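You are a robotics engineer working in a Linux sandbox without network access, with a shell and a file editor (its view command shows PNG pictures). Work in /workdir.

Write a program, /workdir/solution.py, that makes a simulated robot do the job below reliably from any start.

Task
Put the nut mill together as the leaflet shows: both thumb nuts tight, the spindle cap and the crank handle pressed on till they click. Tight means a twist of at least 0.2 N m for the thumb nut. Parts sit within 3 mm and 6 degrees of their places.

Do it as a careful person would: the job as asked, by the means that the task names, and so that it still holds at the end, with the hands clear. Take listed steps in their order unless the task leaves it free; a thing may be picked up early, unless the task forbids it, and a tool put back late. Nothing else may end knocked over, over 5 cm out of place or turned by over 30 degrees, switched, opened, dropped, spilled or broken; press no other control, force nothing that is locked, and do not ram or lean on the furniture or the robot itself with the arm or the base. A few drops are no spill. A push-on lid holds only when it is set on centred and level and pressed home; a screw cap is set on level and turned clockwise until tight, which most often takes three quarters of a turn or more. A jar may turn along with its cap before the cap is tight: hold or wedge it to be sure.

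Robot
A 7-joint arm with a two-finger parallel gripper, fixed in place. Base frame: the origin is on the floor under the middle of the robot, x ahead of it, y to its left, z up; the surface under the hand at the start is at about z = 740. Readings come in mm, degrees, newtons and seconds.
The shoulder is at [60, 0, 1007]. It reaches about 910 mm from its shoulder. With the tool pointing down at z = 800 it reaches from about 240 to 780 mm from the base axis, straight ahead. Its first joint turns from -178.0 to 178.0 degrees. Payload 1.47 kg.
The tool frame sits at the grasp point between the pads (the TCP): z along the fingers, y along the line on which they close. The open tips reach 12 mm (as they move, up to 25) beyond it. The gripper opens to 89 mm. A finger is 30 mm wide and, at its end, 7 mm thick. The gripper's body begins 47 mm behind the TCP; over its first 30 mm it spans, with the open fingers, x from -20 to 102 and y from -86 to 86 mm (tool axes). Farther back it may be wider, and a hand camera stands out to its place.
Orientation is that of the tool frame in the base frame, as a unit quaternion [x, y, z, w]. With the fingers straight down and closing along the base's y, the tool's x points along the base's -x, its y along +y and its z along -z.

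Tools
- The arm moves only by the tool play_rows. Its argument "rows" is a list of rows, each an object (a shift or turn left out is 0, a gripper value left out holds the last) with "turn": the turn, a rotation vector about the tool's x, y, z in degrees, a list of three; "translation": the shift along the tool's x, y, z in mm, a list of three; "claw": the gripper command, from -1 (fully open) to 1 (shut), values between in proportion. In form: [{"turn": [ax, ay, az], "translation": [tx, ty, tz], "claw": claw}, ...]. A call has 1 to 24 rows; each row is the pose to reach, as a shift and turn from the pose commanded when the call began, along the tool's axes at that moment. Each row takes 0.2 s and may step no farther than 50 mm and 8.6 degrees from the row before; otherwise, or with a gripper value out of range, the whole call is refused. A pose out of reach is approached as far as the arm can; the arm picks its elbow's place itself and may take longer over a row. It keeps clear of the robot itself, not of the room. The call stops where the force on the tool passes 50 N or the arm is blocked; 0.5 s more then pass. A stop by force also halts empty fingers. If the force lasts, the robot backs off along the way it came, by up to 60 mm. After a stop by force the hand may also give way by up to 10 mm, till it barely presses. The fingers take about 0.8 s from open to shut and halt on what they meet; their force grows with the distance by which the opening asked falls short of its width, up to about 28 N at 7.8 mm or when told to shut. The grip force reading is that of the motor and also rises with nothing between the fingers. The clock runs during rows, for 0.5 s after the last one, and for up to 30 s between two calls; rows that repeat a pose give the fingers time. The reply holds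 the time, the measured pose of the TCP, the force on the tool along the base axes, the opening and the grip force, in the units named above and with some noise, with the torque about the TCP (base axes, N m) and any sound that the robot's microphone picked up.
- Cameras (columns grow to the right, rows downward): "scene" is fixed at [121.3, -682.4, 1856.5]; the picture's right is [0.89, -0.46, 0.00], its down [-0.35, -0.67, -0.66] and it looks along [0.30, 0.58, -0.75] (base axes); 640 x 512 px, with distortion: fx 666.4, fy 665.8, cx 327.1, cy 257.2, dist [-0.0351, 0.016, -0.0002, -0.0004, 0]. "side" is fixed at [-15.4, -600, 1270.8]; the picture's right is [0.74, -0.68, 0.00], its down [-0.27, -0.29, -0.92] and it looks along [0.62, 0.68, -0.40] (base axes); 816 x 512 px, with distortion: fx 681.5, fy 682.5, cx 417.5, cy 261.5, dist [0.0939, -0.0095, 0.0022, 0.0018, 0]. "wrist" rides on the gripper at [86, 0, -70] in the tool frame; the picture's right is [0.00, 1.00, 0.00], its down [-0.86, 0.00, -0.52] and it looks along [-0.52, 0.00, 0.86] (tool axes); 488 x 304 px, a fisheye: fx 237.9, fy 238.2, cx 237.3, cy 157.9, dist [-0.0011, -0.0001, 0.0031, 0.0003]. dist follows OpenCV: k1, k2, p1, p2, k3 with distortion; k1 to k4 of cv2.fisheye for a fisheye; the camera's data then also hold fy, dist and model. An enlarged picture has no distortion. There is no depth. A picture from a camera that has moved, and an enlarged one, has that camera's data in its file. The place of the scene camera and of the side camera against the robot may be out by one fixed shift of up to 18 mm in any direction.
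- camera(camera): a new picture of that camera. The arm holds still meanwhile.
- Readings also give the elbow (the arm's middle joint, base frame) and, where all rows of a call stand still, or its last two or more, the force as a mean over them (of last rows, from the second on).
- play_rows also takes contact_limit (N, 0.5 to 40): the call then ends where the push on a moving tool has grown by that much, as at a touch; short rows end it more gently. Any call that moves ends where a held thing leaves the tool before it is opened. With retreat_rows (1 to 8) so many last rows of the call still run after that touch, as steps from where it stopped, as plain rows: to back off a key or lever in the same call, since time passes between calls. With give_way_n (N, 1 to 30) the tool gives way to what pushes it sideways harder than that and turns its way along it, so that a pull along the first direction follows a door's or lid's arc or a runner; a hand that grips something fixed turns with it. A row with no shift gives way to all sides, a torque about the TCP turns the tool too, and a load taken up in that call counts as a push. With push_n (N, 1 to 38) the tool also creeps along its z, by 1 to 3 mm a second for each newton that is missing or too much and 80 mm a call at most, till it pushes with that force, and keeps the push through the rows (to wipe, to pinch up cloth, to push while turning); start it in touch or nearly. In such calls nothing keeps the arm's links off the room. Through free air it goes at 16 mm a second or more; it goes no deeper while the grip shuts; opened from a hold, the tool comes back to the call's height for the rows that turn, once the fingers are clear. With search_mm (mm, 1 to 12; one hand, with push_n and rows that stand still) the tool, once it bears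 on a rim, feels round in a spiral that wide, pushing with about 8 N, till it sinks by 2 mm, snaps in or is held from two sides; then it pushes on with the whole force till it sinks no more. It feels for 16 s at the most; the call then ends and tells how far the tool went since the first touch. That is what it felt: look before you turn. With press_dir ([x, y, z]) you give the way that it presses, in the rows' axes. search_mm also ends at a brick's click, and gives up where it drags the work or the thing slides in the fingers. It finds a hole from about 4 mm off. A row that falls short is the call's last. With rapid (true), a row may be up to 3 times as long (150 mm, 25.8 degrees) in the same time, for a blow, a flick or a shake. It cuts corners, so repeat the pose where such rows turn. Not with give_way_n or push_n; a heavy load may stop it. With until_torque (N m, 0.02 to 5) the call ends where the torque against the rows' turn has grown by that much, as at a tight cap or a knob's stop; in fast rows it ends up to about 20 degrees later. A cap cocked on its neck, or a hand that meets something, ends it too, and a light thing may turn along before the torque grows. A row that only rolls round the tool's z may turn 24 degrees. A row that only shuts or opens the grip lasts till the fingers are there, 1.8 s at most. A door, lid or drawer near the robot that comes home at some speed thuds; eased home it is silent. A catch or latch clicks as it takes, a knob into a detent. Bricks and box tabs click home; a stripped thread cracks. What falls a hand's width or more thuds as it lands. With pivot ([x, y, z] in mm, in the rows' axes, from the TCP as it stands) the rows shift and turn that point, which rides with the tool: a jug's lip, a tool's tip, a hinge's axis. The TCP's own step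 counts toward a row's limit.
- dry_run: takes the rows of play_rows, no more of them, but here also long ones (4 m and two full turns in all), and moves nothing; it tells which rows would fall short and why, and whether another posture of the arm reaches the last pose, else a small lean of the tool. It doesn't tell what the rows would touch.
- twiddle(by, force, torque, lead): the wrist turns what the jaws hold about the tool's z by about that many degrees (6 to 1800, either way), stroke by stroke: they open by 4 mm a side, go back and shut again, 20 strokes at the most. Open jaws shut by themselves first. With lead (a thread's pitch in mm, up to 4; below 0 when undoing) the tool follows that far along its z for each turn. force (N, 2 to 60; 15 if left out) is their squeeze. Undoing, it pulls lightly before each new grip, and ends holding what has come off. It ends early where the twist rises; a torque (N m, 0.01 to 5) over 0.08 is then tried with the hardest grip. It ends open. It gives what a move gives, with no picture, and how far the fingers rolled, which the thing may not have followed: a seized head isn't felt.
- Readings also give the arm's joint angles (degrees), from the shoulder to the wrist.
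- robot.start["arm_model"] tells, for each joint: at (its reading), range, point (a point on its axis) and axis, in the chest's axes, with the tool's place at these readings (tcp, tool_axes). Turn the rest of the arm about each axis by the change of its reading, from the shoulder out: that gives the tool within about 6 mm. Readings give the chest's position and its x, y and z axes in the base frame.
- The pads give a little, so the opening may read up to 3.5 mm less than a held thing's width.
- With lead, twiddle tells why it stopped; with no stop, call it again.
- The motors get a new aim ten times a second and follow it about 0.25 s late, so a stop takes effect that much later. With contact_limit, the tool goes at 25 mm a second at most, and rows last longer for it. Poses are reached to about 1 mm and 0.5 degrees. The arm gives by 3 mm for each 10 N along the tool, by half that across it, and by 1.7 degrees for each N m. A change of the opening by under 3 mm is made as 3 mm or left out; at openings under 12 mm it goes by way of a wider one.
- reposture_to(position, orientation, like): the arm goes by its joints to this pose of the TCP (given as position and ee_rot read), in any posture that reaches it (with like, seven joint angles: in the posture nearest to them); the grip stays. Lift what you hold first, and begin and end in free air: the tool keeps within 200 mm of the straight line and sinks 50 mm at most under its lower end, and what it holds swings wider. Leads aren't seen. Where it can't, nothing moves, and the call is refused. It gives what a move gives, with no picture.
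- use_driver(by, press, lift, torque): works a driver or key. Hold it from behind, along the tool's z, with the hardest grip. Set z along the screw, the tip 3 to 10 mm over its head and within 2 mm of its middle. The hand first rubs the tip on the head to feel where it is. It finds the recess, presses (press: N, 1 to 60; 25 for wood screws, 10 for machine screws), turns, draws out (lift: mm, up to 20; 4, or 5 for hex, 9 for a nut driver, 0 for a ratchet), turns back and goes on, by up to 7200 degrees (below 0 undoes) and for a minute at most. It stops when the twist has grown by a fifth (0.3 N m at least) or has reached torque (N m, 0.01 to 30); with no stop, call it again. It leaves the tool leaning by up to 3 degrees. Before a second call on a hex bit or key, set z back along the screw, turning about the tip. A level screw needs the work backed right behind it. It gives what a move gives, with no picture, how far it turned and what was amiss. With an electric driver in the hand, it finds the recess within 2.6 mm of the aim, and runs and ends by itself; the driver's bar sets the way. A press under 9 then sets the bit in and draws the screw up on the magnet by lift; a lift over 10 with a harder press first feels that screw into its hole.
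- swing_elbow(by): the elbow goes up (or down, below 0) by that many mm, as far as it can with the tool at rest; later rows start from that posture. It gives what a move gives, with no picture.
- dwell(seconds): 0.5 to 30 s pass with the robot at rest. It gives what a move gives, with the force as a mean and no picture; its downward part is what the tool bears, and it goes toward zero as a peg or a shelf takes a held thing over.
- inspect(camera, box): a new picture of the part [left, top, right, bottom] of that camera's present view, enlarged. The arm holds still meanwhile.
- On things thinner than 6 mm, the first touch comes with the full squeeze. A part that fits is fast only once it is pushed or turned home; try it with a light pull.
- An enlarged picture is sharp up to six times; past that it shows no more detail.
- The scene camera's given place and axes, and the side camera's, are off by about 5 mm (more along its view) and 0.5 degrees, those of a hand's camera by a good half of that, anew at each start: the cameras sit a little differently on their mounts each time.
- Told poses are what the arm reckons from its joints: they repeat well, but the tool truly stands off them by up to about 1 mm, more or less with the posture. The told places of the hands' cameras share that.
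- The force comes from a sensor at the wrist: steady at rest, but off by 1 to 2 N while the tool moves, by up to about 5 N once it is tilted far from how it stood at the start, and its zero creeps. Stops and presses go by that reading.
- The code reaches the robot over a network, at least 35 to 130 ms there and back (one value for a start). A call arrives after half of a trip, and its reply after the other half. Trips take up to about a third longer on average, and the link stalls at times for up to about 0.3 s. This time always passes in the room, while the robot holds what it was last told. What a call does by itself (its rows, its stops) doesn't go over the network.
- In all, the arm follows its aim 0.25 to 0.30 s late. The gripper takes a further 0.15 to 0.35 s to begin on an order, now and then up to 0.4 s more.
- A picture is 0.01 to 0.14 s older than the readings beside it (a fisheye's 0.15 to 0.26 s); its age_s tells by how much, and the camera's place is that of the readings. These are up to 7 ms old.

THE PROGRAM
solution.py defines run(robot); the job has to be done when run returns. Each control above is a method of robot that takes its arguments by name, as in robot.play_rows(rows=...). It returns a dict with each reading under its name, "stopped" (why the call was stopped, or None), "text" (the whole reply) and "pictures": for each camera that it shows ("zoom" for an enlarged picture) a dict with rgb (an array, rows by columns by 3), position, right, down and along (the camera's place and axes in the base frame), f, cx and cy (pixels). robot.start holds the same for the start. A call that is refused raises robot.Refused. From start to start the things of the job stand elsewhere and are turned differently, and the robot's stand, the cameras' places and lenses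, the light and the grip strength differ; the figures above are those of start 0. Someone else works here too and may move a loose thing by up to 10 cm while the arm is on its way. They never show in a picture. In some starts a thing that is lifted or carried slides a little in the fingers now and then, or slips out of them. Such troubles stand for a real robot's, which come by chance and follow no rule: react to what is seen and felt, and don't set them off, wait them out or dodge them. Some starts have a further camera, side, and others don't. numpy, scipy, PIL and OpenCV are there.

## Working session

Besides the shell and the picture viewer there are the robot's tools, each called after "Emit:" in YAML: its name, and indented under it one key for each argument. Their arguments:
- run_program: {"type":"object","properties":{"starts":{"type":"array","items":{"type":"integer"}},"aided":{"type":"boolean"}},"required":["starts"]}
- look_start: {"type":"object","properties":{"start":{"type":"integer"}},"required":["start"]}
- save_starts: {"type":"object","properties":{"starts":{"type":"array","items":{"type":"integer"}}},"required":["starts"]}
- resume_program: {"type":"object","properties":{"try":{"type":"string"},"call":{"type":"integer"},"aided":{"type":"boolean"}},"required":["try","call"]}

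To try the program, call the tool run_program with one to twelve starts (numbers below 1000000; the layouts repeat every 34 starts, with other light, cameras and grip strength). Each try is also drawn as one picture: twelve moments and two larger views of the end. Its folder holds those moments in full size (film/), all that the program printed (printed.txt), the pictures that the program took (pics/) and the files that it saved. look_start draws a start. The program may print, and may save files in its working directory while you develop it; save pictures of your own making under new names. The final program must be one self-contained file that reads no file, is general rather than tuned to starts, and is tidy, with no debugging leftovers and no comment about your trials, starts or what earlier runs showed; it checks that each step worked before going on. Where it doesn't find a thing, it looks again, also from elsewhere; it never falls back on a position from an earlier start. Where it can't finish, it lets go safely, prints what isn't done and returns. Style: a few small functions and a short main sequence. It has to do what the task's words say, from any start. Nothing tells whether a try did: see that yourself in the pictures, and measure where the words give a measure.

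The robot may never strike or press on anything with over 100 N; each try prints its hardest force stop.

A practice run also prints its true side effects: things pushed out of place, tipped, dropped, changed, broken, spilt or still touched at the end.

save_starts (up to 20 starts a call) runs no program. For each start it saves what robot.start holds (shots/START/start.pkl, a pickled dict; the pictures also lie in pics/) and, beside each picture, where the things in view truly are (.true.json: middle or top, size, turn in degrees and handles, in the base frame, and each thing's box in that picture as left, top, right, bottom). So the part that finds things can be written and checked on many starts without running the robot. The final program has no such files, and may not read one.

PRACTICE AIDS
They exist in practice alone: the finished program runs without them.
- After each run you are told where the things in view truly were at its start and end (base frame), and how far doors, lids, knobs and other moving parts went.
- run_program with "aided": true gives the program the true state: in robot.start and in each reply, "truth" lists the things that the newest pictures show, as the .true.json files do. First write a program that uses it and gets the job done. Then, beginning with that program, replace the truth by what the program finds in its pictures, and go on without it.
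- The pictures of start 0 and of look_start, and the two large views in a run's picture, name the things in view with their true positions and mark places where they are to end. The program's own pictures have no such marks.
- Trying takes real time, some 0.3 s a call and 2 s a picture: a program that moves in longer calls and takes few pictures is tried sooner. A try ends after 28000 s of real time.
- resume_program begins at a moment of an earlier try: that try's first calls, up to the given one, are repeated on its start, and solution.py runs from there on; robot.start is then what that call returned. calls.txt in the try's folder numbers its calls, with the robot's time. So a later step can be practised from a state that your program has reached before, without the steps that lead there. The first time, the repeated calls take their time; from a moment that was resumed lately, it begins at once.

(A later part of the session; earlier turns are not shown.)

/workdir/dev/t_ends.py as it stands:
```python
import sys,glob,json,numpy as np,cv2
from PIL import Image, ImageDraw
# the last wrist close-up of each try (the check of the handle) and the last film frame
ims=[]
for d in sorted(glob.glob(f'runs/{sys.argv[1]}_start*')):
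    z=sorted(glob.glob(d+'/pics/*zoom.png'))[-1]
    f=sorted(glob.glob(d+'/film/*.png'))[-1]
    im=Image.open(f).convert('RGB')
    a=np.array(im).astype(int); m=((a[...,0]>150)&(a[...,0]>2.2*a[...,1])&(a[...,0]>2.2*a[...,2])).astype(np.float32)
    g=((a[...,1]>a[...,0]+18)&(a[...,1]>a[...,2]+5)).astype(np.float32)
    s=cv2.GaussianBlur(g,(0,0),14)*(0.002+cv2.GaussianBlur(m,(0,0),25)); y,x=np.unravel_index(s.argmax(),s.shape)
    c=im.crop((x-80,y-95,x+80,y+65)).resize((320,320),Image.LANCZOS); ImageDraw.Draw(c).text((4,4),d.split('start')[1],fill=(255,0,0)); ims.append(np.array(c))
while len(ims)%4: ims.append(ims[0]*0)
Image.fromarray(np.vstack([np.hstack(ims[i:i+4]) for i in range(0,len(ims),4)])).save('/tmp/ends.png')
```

Emit:
run_program:
  starts: [249,250,251,252,253,254,255,256,257,258,259,260]

```text
start 249: the program ran to its end; ended at 1228 s after 619 calls; force stops 0; side effects: none; picture: runs/045_start249/film.png
truly, at the start (base frame, mm): nut mill base middle [574.0, 161.0, 825.0], turned 80.0 degrees; meal cup middle [558.0, 373.0, 764.0], turned -95.0 degrees; mill deck middle [726.0, 355.0, 750.0], turned 115.0 degrees; burr ring middle [396.0, 93.0, 754.0], turned 157.0 degrees; burr spindle middle [761.0, 236.0, 813.0], turned -91.0 degrees; feed auger middle [446.0, -45.0, 756.0], turned 58.0 degrees; copper hopper middle [719.0, -53.0, 766.0], turned 116.0 degrees; spacer sleeve middle [754.0, 70.0, 777.0], turned -106.0 degrees; spacer sleeve middle [773.0, 32.0, 777.0], turned -90.0 degrees; mill bridge middle [698.0, 92.0, 744.0], turned -76.0 degrees; blue thrust collar middle [512.0, -72.0, 746.0], turned 75.0 degrees; red setting ring middle [498.0, 41.0, 745.0], turned -43.0 degrees; mill crank middle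 [605.0, -108.0, 756.0], turned 7.0 degrees; thumb nut middle [463.0, 186.0, 747.0], turned 3.0 degrees; thumb nut middle [465.0, 275.0, 747.0], turned 34.0 degrees; spindle cap middle [505.0, -14.0, 749.0], turned -169.0 degrees
truly, at the end (base frame, mm): nut mill base middle [574.0, 161.0, 825.0], turned 80.0 degrees; meal cup middle [585.0, 159.0, 776.0], turned 80.0 degrees; mill deck middle [573.0, 161.0, 816.0], turned 80.0 degrees; burr ring middle [574.0, 161.0, 826.0], turned -179.0 degrees; burr spindle middle [574.0, 160.0, 874.0], turned -98.0 degrees; feed auger middle [574.0, 160.0, 857.0], turned 80.0 degrees; copper hopper middle [573.0, 162.0, 853.0], turned 158.0 degrees; spacer sleeve middle [565.0, 111.0, 849.0], turned 4.0 degrees; spacer sleeve middle [582.0, 211.0, 849.0], turned -55.0 degrees; mill bridge middle [574.0, 160.0, 890.0], turned 80.0 degrees; blue thrust collar middle [574.0, 161.0, 900.0], turned -145.0 degrees; red setting ring middle [574.0, 161.0, 912.0], turned 96.0 degrees; mill crank middle [579.0, 194.0, 932.0], turned 82.0 degrees; thumb nut middle [565.0, 112.0, 901.0], turned -110.0 degrees; thumb nut middle [582.0, 211.0, 901.0], turned 91.0 degrees; spindle cap middle [575.0, 161.0, 943.0], turned -145.0 degrees
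the cup has moved; looking again
the part has slipped out of the fingers; looking again
The mill is put together.

start 250: the program ran to its end; ended at 1152 s after 565 calls; force stops 0; side effects: none; picture: runs/045_start250/film.png
truly, at the start (base frame, mm): nut mill base middle [564.0, 126.0, 825.0], turned 18.0 degrees; meal cup middle [528.0, 289.0, 764.0], turned -83.0 degrees; mill deck middle [721.0, 353.0, 750.0], turned -93.0 degrees; burr ring middle [583.0, -129.0, 754.0], turned 156.0 degrees; burr spindle middle [781.0, 225.0, 813.0], turned -90.0 degrees; feed auger middle [423.0, 108.0, 756.0], turned -127.0 degrees; copper hopper middle [760.0, -53.0, 766.0], turned -96.0 degrees; spacer sleeve middle [720.0, 171.0, 777.0], turned -86.0 degrees; spacer sleeve middle [765.0, 71.0, 777.0], turned -118.0 degrees; mill bridge middle [711.0, 72.0, 744.0], turned -81.0 degrees; blue thrust collar middle [426.0, 37.0, 746.0], turned -114.0 degrees; red setting ring middle [826.0, -143.0, 745.0], turned -27.0 degrees; mill crank middle [489.0, -80.0, 756.0], turned 132.0 degrees; thumb nut middle [445.0, 159.0, 747.0], turned 70.0 degrees; thumb nut middle [714.0, 259.0, 747.0], turned 152.0 degrees; spindle cap middle [625.0, 6.0, 749.0], turned 44.0 degrees
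truly, at the end (base frame, mm): nut mill base middle [564.0, 126.0, 825.0], turned 18.0 degrees; meal cup middle [568.0, 116.0, 776.0], turned 18.0 degrees; mill deck middle [564.0, 127.0, 816.0], turned -162.0 degrees; burr ring middle [564.0, 126.0, 826.0], turned -171.0 degrees; burr spindle middle [564.0, 127.0, 874.0], turned -81.0 degrees; feed auger middle [564.0, 126.0, 857.0], turned -168.0 degrees; copper hopper middle [564.0, 126.0, 853.0], turned -79.0 degrees; spacer sleeve middle [612.0, 142.0, 849.0], turned -67.0 degrees; spacer sleeve middle [517.0, 111.0, 849.0], turned -175.0 degrees; mill bridge middle [564.0, 126.0, 890.0], turned 18.0 degrees; blue thrust collar middle [565.0, 126.0, 900.0], turned -81.0 degrees; red setting ring middle [565.0, 126.0, 912.0], turned 6.0 degrees; mill crank middle [596.0, 137.0, 932.0], turned 18.0 degrees; thumb nut middle [516.0, 111.0, 901.0], turned 25.0 degrees; thumb nut middle [611.0, 142.0, 901.0], turned 144.0 degrees; spindle cap middle [565.0, 126.0, 943.0], turned 98.0 degrees
The mill is put together.

start 251: the program ran to its end; ended at 1227 s after 630 calls; force stops 0; side effects: none; picture: runs/045_start251/film.png
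truly, at the start (base frame, mm): nut mill base middle [520.0, 135.0, 825.0], turned -86.0 degrees; meal cup middle [433.0, 301.0, 764.0], turned -12.0 degrees; mill deck middle [659.0, 325.0, 750.0], turned -177.0 degrees; burr ring middle [566.0, 8.0, 754.0], turned -77.0 degrees; burr spindle middle [703.0, 214.0, 813.0], turned -90.0 degrees; feed auger middle [389.0, 36.0, 756.0], turned -121.0 degrees; copper hopper middle [668.0, -138.0, 766.0], turned 180.0 degrees; spacer sleeve middle [710.0, 28.0, 777.0], turned -108.0 degrees; spacer sleeve middle [709.0, -55.0, 777.0], turned -89.0 degrees; mill bridge middle [653.0, 42.0, 744.0], turned 99.0 degrees; blue thrust collar middle [405.0, 107.0, 746.0], turned 132.0 degrees; red setting ring middle [459.0, -32.0, 745.0], turned -135.0 degrees; mill crank middle [284.0, -77.0, 756.0], turned -154.0 degrees; thumb nut middle [518.0, 301.0, 747.0], turned 60.0 degrees; thumb nut middle [705.0, 151.0, 747.0], turned -45.0 degrees; spindle cap middle [646.0, -64.0, 749.0], turned 99.0 degrees
truly, at the end (base frame, mm): nut mill base middle [520.0, 135.0, 825.0], turned -86.0 degrees; meal cup middle [509.0, 135.0, 776.0], turned -86.0 degrees; mill deck middle [521.0, 135.0, 816.0], turned 94.0 degrees; burr ring middle [521.0, 136.0, 826.0], turned 38.0 degrees; burr spindle middle [521.0, 136.0, 874.0], turned -100.0 degrees; feed auger middle [521.0, 136.0, 857.0], turned -103.0 degrees; copper hopper middle [521.0, 136.0, 853.0], turned -118.0 degrees; spacer sleeve middle [524.0, 86.0, 849.0], turned -88.0 degrees; spacer sleeve middle [517.0, 185.0, 849.0], turned 4.0 degrees; mill bridge middle [521.0, 136.0, 890.0], turned -86.0 degrees; blue thrust collar middle [521.0, 136.0, 900.0], turned 61.0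 degrees; red setting ring middle [521.0, 135.0, 912.0], turned -72.0 degrees; mill crank middle [523.0, 102.0, 932.0], turned -86.0 degrees; thumb nut middle [524.0, 86.0, 901.0], turned 97.0 degrees; thumb nut middle [517.0, 185.0, 901.0], turned -53.0 degrees; spindle cap middle [521.0, 135.0, 943.0], turned 119.0 degrees
the part has slipped out of the fingers; looking again
The mill is put together.

start 252: the program ran to its end; ended at 1139 s after 558 calls; force stops 0; side effects: none; picture: runs/045_start252/film.png
truly, at the start (base frame, mm): nut mill base middle [598.0, 68.0, 825.0], turned 169.0 degrees; meal cup middle [616.0, 276.0, 764.0], turned -87.0 degrees; mill deck middle [786.0, 242.0, 750.0], turned -87.0 degrees; burr ring middle [810.0, -247.0, 754.0], turned -57.0 degrees; burr spindle middle [834.0, 92.0, 813.0], turned -90.0 degrees; feed auger middle [489.0, 18.0, 756.0], turned -71.0 degrees; copper hopper middle [625.0, -171.0, 766.0], turned 101.0 degrees; spacer sleeve middle [738.0, -81.0, 777.0], turned -94.0 degrees; spacer sleeve middle [746.0, -136.0, 777.0], turned -83.0 degrees; mill bridge middle [750.0, 43.0, 744.0], turned -57.0 degrees; blue thrust collar middle [345.0, -117.0, 746.0], turned -142.0 degrees; red setting ring middle [510.0, -106.0, 745.0], turned 36.0 degrees; mill crank middle [532.0, -219.0, 756.0], turned 106.0 degrees; thumb nut middle [452.0, 142.0, 747.0], turned 18.0 degrees; thumb nut middle [595.0, 187.0, 747.0], turned -100.0 degrees; spindle cap middle [713.0, -244.0, 749.0], turned 90.0 degrees
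truly, at the end (base frame, mm): nut mill base middle [598.0, 68.0, 825.0], turned 169.0 degrees; meal cup middle [600.0, 79.0, 776.0], turned 169.0 degrees; mill deck middle [598.0, 68.0, 816.0], turned 169.0 degrees; burr ring middle [599.0, 68.0, 826.0], turned 52.0 degrees; burr spindle middle [598.0, 68.0, 874.0], turned -88.0 degrees; feed auger middle [598.0, 67.0, 857.0], turned -72.0 degrees; copper hopper middle [599.0, 67.0, 853.0], turned 121.0 degrees; spacer sleeve middle [647.0, 59.0, 849.0], turned -15.0 degrees; spacer sleeve middle [549.0, 78.0, 849.0], turned -50.0 degrees; mill bridge middle [598.0, 69.0, 890.0], turned -11.0 degrees; blue thrust collar middle [597.0, 68.0, 900.0], turned -139.0 degrees; red setting ring middle [597.0, 68.0, 912.0], turned 39.0 degrees; mill crank middle [564.0, 75.0, 932.0], turned 168.0 degrees; thumb nut middle [549.0, 78.0, 901.0], turned -52.0 degrees; thumb nut middle [647.0, 59.0, 901.0], turned 128.0 degrees; spindle cap middle [597.0, 68.0, 943.0], turned 106.0 degrees
The mill is put together.

start 253: the program ran to its end; ended at 1269 s after 587 calls; force stops 0; side effects: none; picture: runs/045_start253/film.png
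truly, at the start (base frame, mm): nut mill base middle [610.0, 60.0, 825.0], turned 1.0 degrees; meal cup middle [495.0, 331.0, 764.0], turned -88.0 degrees; mill deck middle [730.0, 316.0, 750.0], turned -94.0 degrees; burr ring middle [666.0, -131.0, 754.0], turned -167.0 degrees; burr spindle middle [784.0, 183.0, 813.0], turned -90.0 degrees; feed auger middle [584.0, -40.0, 756.0], turned -121.0 degrees; copper hopper middle [758.0, -90.0, 766.0], turned 95.0 degrees; spacer sleeve middle [777.0, 32.0, 777.0], turned -70.0 degrees; spacer sleeve middle [684.0, -51.0, 777.0], turned -113.0 degrees; mill bridge middle [710.0, 70.0, 744.0], turned -90.0 degrees; blue thrust collar middle [417.0, -188.0, 746.0], turned 137.0 degrees; red setting ring middle [381.0, -42.0, 745.0], turned -29.0 degrees; mill crank middle [471.0, 145.0, 756.0], turned 127.0 degrees; thumb nut middle [372.0, 180.0, 747.0], turned 41.0 degrees; thumb nut middle [562.0, 175.0, 747.0], turned 66.0 degrees; spindle cap middle [632.0, 173.0, 749.0], turned -69.0 degrees
truly, at the end (base frame, mm): nut mill base middle [610.0, 60.0, 825.0], turned 1.0 degrees; meal cup middle [611.0, 49.0, 776.0], turned 1.0 degrees; mill deck middle [611.0, 60.0, 816.0], turned -180.0 degrees; burr ring middle [611.0, 61.0, 826.0], turned 148.0 degrees; burr spindle middle [611.0, 60.0, 874.0], turned -104.0 degrees; feed auger middle [611.0, 60.0, 857.0], turned -31.0 degrees; copper hopper middle [610.0, 61.0, 853.0], turned 96.0 degrees; spacer sleeve middle [561.0, 60.0, 849.0], turned -69.0 degrees; spacer sleeve middle [660.0, 61.0, 849.0], turned -83.0 degrees; mill bridge middle [611.0, 61.0, 890.0], turned -180.0 degrees; blue thrust collar middle [612.0, 61.0, 900.0], turned 167.0 degrees;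 red setting ring middle [612.0, 60.0, 912.0], turned -30.0 degrees; mill crank middle [645.0, 61.0, 932.0], turned 0.0 degrees; thumb nut middle [660.0, 61.0, 901.0], turned -16.0 degrees; thumb nut middle [560.0, 60.0, 901.0], turned -54.0 degrees; spindle cap middle [612.0, 60.0, 943.0], turned -127.0 degrees
the cup has moved; looking again
The mill is put together.

start 254: the program ran to its end; ended at 1193 s after 582 calls; force stops 0; side effects: none; picture: runs/045_start254/film.png
truly, at the start (base frame, mm): nut mill base middle [527.0, -4.0, 825.0], turned -89.0 degrees; meal cup middle [515.0, 210.0, 764.0], turned -90.0 degrees; mill deck middle [648.0, 208.0, 750.0], turned -91.0 degrees; burr ring middle [496.0, 117.0, 754.0], turned 40.0 degrees; burr spindle middle [706.0, 67.0, 813.0], turned -80.0 degrees; feed auger middle [582.0, -117.0, 756.0], turned 93.0 degrees; copper hopper middle [637.0, -198.0, 766.0], turned 87.0 degrees; spacer sleeve middle [689.0, -86.0, 777.0], turned -80.0 degrees; spacer sleeve middle [728.0, -96.0, 777.0], turned -86.0 degrees; mill bridge middle [634.0, -1.0, 744.0], turned -90.0 degrees; blue thrust collar middle [376.0, -238.0, 746.0], turned -77.0 degrees; red setting ring middle [500.0, -215.0, 745.0], turned -94.0 degrees; mill crank middle [387.0, -55.0, 756.0], turned -13.0 degrees; thumb nut middle [696.0, -24.0, 747.0], turned 8.0 degrees; thumb nut middle [406.0, 245.0, 747.0], turned 172.0 degrees; spindle cap middle [723.0, -191.0, 749.0], turned 147.0 degrees
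truly, at the end (base frame, mm): nut mill base middle [527.0, -4.0, 825.0], turned -89.0 degrees; meal cup middle [516.0, -5.0, 776.0], turned -89.0 degrees; mill deck middle [527.0, -4.0, 816.0], turned -89.0 degrees; burr ring middle [528.0, -4.0, 826.0], turned -79.0 degrees; burr spindle middle [528.0, -4.0, 874.0], turned -85.0 degrees; feed auger middle [528.0, -4.0, 857.0], turned -24.0 degrees; copper hopper middle [528.0, -3.0, 853.0], turned 57.0 degrees; spacer sleeve middle [528.0, -54.0, 849.0], turned -138.0 degrees; spacer sleeve middle [526.0, 46.0, 849.0], turned 21.0 degrees; mill bridge middle [527.0, -4.0, 890.0], turned 91.0 degrees; blue thrust collar middle [528.0, -4.0, 900.0], turned -135.0 degrees; red setting ring middle [528.0, -4.0, 912.0], turned -122.0 degrees; mill crank middle [530.0, -37.0, 932.0], turned -86.0 degrees; thumb nut middle [528.0, -54.0, 901.0], turned -45.0 degrees; thumb nut middle [525.0, 46.0, 901.0], turned -153.0 degrees; spindle cap middle [528.0, -4.0, 943.0], turned -53.0 degrees
the auger has moved; looking again
The mill is put together.

start 255: the program ran to its end; ended at 1254 s after 641 calls; force stops 0; side effects: none; picture: runs/045_start255/film.png
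truly, at the start (base frame, mm): nut mill base middle [608.0, 89.0, 825.0], turned -6.0 degrees; meal cup middle [495.0, 235.0, 764.0], turned 81.0 degrees; mill deck middle [783.0, 302.0, 750.0], turned -95.0 degrees; burr ring middle [361.0, -31.0, 754.0], turned 3.0 degrees; burr spindle middle [739.0, 196.0, 813.0], turned -108.0 degrees; feed auger middle [631.0, -53.0, 756.0], turned -102.0 degrees; copper hopper middle [718.0, -132.0, 766.0], turned -106.0 degrees; spacer sleeve middle [824.0, 71.0, 777.0], turned -92.0 degrees; spacer sleeve middle [831.0, -84.0, 777.0], turned -89.0 degrees; mill bridge middle [747.0, 11.0, 744.0], turned -70.0 degrees; blue thrust collar middle [677.0, -32.0, 746.0], turned 71.0 degrees; red setting ring middle [479.0, -109.0, 745.0], turned -83.0 degrees; mill crank middle [470.0, 0.0, 756.0], turned -118.0 degrees; thumb nut middle [573.0, -37.0, 747.0], turned -62.0 degrees; thumb nut middle [599.0, 245.0, 747.0], turned 20.0 degrees; spindle cap middle [600.0, -169.0, 749.0], turned -26.0 degrees
truly, at the end (base frame, mm): nut mill base middle [608.0, 89.0, 825.0], turned -6.0 degrees; meal cup middle [607.0, 78.0, 776.0], turned -6.0 degrees; mill deck middle [608.0, 89.0, 816.0], turned -6.0 degrees; burr ring middle [608.0, 90.0, 826.0], turned 12.0 degrees; burr spindle middle [608.0, 89.0, 874.0], turned -121.0 degrees; feed auger middle [608.0, 89.0, 857.0], turned -101.0 degrees; copper hopper middle [608.0, 89.0, 853.0], turned -96.0 degrees; spacer sleeve middle [559.0, 94.0, 849.0], turned -83.0 degrees; spacer sleeve middle [658.0, 84.0, 849.0], turned -95.0 degrees; mill bridge middle [608.0, 89.0, 890.0], turned -6.0 degrees; blue thrust collar middle [608.0, 89.0, 900.0], turned 128.0 degrees; red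 setting ring middle [608.0, 90.0, 912.0], turned -59.0 degrees; mill crank middle [641.0, 86.0, 932.0], turned -6.0 degrees; thumb nut middle [658.0, 84.0, 901.0], turned -22.0 degrees; thumb nut middle [558.0, 94.0, 901.0], turned -43.0 degrees; spindle cap middle [608.0, 90.0, 943.0], turned -8.0 degrees
the part has slipped out of the fingers; looking again
the hopper has moved; looking again
the part has slipped out of the fingers; looking again
The mill is put together.

start 256: the program ran to its end; ended at 1145 s after 576 calls; force stops 0; side effects: none; picture: runs/045_start256/film.png
truly, at the start (base frame, mm): nut mill base middle [559.0, 172.0, 825.0], turned -99.0 degrees; meal cup middle [414.0, 359.0, 764.0], turned 110.0 degrees; mill deck middle [706.0, 355.0, 750.0], turned -117.0 degrees; burr ring middle [392.0, -62.0, 754.0], turned -150.0 degrees; burr spindle middle [764.0, 198.0, 813.0], turned -100.0 degrees; feed auger middle [508.0, 55.0, 756.0], turned -160.0 degrees; copper hopper middle [836.0, -111.0, 766.0], turned 89.0 degrees; spacer sleeve middle [772.0, 86.0, 777.0], turned -95.0 degrees; spacer sleeve middle [676.0, -44.0, 777.0], turned -62.0 degrees; mill bridge middle [703.0, 137.0, 744.0], turned -90.0 degrees; blue thrust collar middle [401.0, 109.0, 746.0], turned 36.0 degrees; red setting ring middle [757.0, -75.0, 745.0], turned 67.0 degrees; mill crank middle [579.0, -39.0, 756.0], turned 122.0 degrees; thumb nut middle [581.0, 47.0, 747.0], turned -70.0 degrees; thumb nut middle [661.0, 5.0, 747.0], turned 123.0 degrees; spindle cap middle [633.0, 59.0, 749.0], turned 145.0 degrees
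truly, at the end (base frame, mm): nut mill base middle [559.0, 172.0, 825.0], turned -99.0 degrees; meal cup middle [548.0, 174.0, 776.0], turned -99.0 degrees; mill deck middle [558.0, 172.0, 816.0], turned -99.0 degrees; burr ring middle [558.0, 172.0, 826.0], turned -99.0 degrees; burr spindle middle [559.0, 172.0, 874.0], turned -100.0 degrees; feed auger middle [558.0, 173.0, 857.0], turned -167.0 degrees; copper hopper middle [559.0, 172.0, 853.0], turned 106.0 degrees; spacer sleeve middle [551.0, 123.0, 849.0], turned -90.0 degrees; spacer sleeve middle [568.0, 221.0, 849.0], turned -22.0 degrees; mill bridge middle [559.0, 172.0, 890.0], turned -100.0 degrees; blue thrust collar middle [559.0, 172.0, 900.0], turned 54.0 degrees; red setting ring middle [559.0, 172.0, 912.0], turned 122.0 degrees; mill crank middle [553.0, 140.0, 932.0], turned -100.0 degrees; thumb nut middle [567.0, 221.0, 901.0], turned 88.0 degrees; thumb nut middle [551.0, 123.0, 901.0], turned -137.0 degrees; spindle cap middle [559.0, 172.0, 943.0], turned -157.0 degrees
the part has slipped out of the fingers; looking again
The mill is put together.

start 257: the program ran to its end; ended at 1265 s after 650 calls; force stops 0; side effects: none; picture: runs/045_start257/film.png
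truly, at the start (base frame, mm): nut mill base middle [613.0, 99.0, 825.0], turned 174.0 degrees; meal cup middle [560.0, 310.0, 764.0], turned -93.0 degrees; mill deck middle [710.0, 303.0, 750.0], turned -14.0 degrees; burr ring middle [474.0, -48.0, 754.0], turned 166.0 degrees; burr spindle middle [734.0, 180.0, 813.0], turned -83.0 degrees; feed auger middle [651.0, 208.0, 756.0], turned 107.0 degrees; copper hopper middle [625.0, -60.0, 766.0], turned 1.0 degrees; spacer sleeve middle [737.0, 60.0, 777.0], turned -102.0 degrees; spacer sleeve middle [783.0, 73.0, 777.0], turned -93.0 degrees; mill bridge middle [430.0, 232.0, 744.0], turned -52.0 degrees; blue thrust collar middle [467.0, 45.0, 746.0], turned 152.0 degrees; red setting ring middle [452.0, -183.0, 745.0], turned -86.0 degrees; mill crank middle [728.0, -99.0, 756.0], turned -11.0 degrees; thumb nut middle [457.0, 141.0, 747.0], turned 13.0 degrees; thumb nut middle [546.0, -31.0, 747.0], turned -177.0 degrees; spindle cap middle [743.0, -167.0, 749.0], turned -89.0 degrees
truly, at the end (base frame, mm): nut mill base middle [614.0, 99.0, 825.0], turned 174.0 degrees; meal cup middle [614.0, 110.0, 776.0], turned 174.0 degrees; mill deck middle [614.0, 99.0, 816.0], turned -6.0 degrees; burr ring middle [613.0, 99.0, 826.0], turned 175.0 degrees; burr spindle middle [614.0, 99.0, 874.0], turned -97.0 degrees; feed auger middle [614.0, 98.0, 857.0], turned 36.0 degrees; copper hopper middle [613.0, 98.0, 853.0], turned 11.0 degrees; spacer sleeve middle [663.0, 93.0, 849.0], turned -107.0 degrees; spacer sleeve middle [564.0, 104.0, 849.0], turned -130.0 degrees; mill bridge middle [614.0, 98.0, 890.0], turned -6.0 degrees; blue thrust collar middle [614.0, 99.0, 900.0], turned 177.0 degrees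; red setting ring middle [614.0, 99.0, 912.0], turned -64.0 degrees; mill crank middle [582.0, 103.0, 932.0], turned 173.0 degrees; thumb nut middle [663.0, 94.0, 901.0], turned -50.0 degrees; thumb nut middle [564.0, 104.0, 901.0], turned -136.0 degrees; spindle cap middle [615.0, 99.0, 943.0], turned -72.0 degrees
The mill is put together.

start 258: the program ran to its end; ended at 1164 s after 570 calls; force stops 0; side effects: none; picture: runs/045_start258/film.png
truly, at the start (base frame, mm): nut mill base middle [595.0, 54.0, 825.0], turned -11.0 degrees; meal cup middle [539.0, 276.0, 764.0], turned -81.0 degrees; mill deck middle [716.0, 258.0, 750.0], turned 165.0 degrees; burr ring middle [608.0, -197.0, 754.0], turned -18.0 degrees; burr spindle middle [767.0, 100.0, 813.0], turned -88.0 degrees; feed auger middle [530.0, 195.0, 756.0], turned -153.0 degrees; copper hopper middle [727.0, -176.0, 766.0], turned -5.0 degrees; spacer sleeve middle [766.0, -11.0, 777.0], turned -63.0 degrees; spacer sleeve middle [657.0, -93.0, 777.0], turned -90.0 degrees; mill bridge middle [710.0, 20.0, 744.0], turned -90.0 degrees; blue thrust collar middle [447.0, 107.0, 746.0], turned 167.0 degrees; red setting ring middle [441.0, -61.0, 745.0], turned 112.0 degrees; mill crank middle [526.0, -177.0, 756.0], turned -72.0 degrees; thumb nut middle [396.0, 155.0, 747.0], turned 25.0 degrees; thumb nut middle [550.0, -88.0, 747.0], turned -32.0 degrees; spindle cap middle [345.0, -220.0, 749.0], turned -2.0 degrees
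truly, at the end (base frame, mm): nut mill base middle [595.0, 54.0, 825.0], turned -11.0 degrees; meal cup middle [593.0, 43.0, 776.0], turned -11.0 degrees; mill deck middle [595.0, 55.0, 816.0], turned 169.0 degrees; burr ring middle [595.0, 54.0, 826.0], turned -48.0 degrees; burr spindle middle [595.0, 55.0, 874.0], turned -73.0 degrees; feed auger middle [595.0, 55.0, 857.0], turned -148.0 degrees; copper hopper middle [595.0, 55.0, 853.0], turned 30.0 degrees; spacer sleeve middle [644.0, 44.0, 849.0], turned -104.0 degrees; spacer sleeve middle [545.0, 64.0, 849.0], turned -86.0 degrees; mill bridge middle [594.0, 54.0, 890.0], turned 169.0 degrees; blue thrust collar middle [595.0, 55.0, 900.0], turned 125.0 degrees; red setting ring middle [595.0, 55.0, 912.0], turned 132.0 degrees; mill crank middle [627.0, 47.0, 932.0], turned -13.0 degrees; thumb nut middle [644.0, 44.0, 901.0], turned -2.0 degrees; thumb nut middle [546.0, 63.0, 901.0], turned -43.0 degrees; spindle cap middle [595.0, 55.0, 943.0], turned 42.0 degrees
the burr ring has moved; looking again
The mill is put together.

start 259: the program ran to its end; ended at 1149 s after 557 calls; force stops 0; side effects: none; picture: runs/045_start259/film.png
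truly, at the start (base frame, mm): nut mill base middle [530.0, 60.0, 825.0], turned -90.0 degrees; meal cup middle [376.0, 74.0, 764.0], turned -98.0 degrees; mill deck middle [682.0, 257.0, 750.0], turned -86.0 degrees; burr ring middle [567.0, -248.0, 754.0], turned -63.0 degrees; burr spindle middle [715.0, 113.0, 813.0], turned -66.0 degrees; feed auger middle [489.0, -193.0, 756.0], turned 14.0 degrees; copper hopper middle [696.0, -183.0, 766.0], turned 152.0 degrees; spacer sleeve middle [736.0, -8.0, 777.0], turned -109.0 degrees; spacer sleeve middle [602.0, -102.0, 777.0], turned -118.0 degrees; mill bridge middle [641.0, 67.0, 744.0], turned 97.0 degrees; blue thrust collar middle [540.0, -148.0, 746.0], turned -113.0 degrees; red setting ring middle [578.0, -45.0, 745.0], turned 160.0 degrees; mill crank middle [367.0, -152.0, 756.0], turned 103.0 degrees; thumb nut middle [442.0, -113.0, 747.0], turned -121.0 degrees; thumb nut middle [396.0, -26.0, 747.0], turned 86.0 degrees; spindle cap middle [415.0, -214.0, 749.0], turned 9.0 degrees
truly, at the end (base frame, mm): nut mill base middle [530.0, 60.0, 825.0], turned -90.0 degrees; meal cup middle [519.0, 60.0, 776.0], turned -90.0 degrees; mill deck middle [530.0, 60.0, 816.0], turned -90.0 degrees; burr ring middle [530.0, 60.0, 826.0], turned 12.0 degrees; burr spindle middle [530.0, 60.0, 874.0], turned -90.0 degrees; feed auger middle [531.0, 60.0, 857.0], turned 60.0 degrees; copper hopper middle [529.0, 60.0, 853.0], turned -146.0 degrees; spacer sleeve middle [530.0, 10.0, 849.0], turned 11.0 degrees; spacer sleeve middle [530.0, 110.0, 849.0], turned -57.0 degrees; mill bridge middle [529.0, 60.0, 890.0], turned 90.0 degrees; blue thrust collar middle [530.0, 60.0, 900.0], turned -9.0 degrees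; red setting ring middle [531.0, 59.0, 912.0], turned 159.0 degrees; mill crank middle [530.0, 26.0, 932.0], turned -91.0 degrees; thumb nut middle [530.0, 110.0, 901.0], turned -44.0 degrees; thumb nut middle [530.0, 10.0, 901.0], turned 165.0 degrees; spindle cap middle [531.0, 59.0, 943.0], turned 45.0 degrees
The mill is put together.

start 260: the program ran to its end; ended at 1280 s after 591 calls; force stops 0; side effects: none; picture: runs/045_start260/film.png
truly, at the start (base frame, mm): nut mill base middle [273.0, 3.0, 825.0], turned -93.0 degrees; meal cup middle [428.0, 253.0, 764.0], turned 3.0 degrees; mill deck middle [637.0, 288.0, 750.0], turned -81.0 degrees; burr ring middle [520.0, 148.0, 754.0], turned 79.0 degrees; burr spindle middle [678.0, 113.0, 813.0], turned -118.0 degrees; feed auger middle [306.0, -190.0, 756.0], turned 104.0 degrees; copper hopper middle [680.0, -164.0, 766.0], turned -95.0 degrees; spacer sleeve middle [725.0, 35.0, 777.0], turned -90.0 degrees; spacer sleeve middle [725.0, -37.0, 777.0], turned -91.0 degrees; mill bridge middle [570.0, -33.0, 744.0], turned -124.0 degrees; blue thrust collar middle [593.0, 71.0, 746.0], turned 141.0 degrees; red setting ring middle [441.0, -115.0, 745.0], turned -73.0 degrees; mill crank middle [677.0, 20.0, 756.0], turned -109.0 degrees; thumb nut middle [369.0, 109.0, 747.0], turned 45.0 degrees; thumb nut middle [534.0, 256.0, 747.0], turned -127.0 degrees; spindle cap middle [576.0, -213.0, 749.0], turned -68.0 degrees
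truly, at the end (base frame, mm): nut mill base middle [313.0, 3.0, 825.0], turned -93.0 degrees; meal cup middle [302.0, 4.0, 776.0], turned -92.0 degrees; mill deck middle [313.0, 4.0, 816.0], turned -92.0 degrees; burr ring middle [313.0, 4.0, 826.0], turned 103.0 degrees; burr spindle middle [314.0, 4.0, 874.0], turned -126.0 degrees; feed auger middle [313.0, 4.0, 857.0], turned 144.0 degrees; copper hopper middle [314.0, 4.0, 853.0], turned -13.0 degrees; spacer sleeve middle [316.0, 54.0, 849.0], turned -92.0 degrees; spacer sleeve middle [311.0, -46.0, 849.0], turned -94.0 degrees; mill bridge middle [314.0, 4.0, 890.0], turned -93.0 degrees; blue thrust collar middle [314.0, 4.0, 900.0], turned -132.0 degrees; red setting ring middle [314.0, 4.0, 912.0], turned 0.0 degrees; mill crank middle [313.0, -29.0, 932.0], turned -91.0 degrees; thumb nut middle [311.0, -47.0, 901.0], turned -154.0 degrees; thumb nut middle [315.0, 53.0, 901.0], turned -93.0 degrees; spindle cap middle [314.0, 4.0, 943.0], turned -41.0 degrees
the hopper has moved; looking again
The mill is put together.
```

```bash
cd /workdir; cp solution.py dev/release_045.py; python3 dev/t_ends.py 045
```

```text
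(no output)
```

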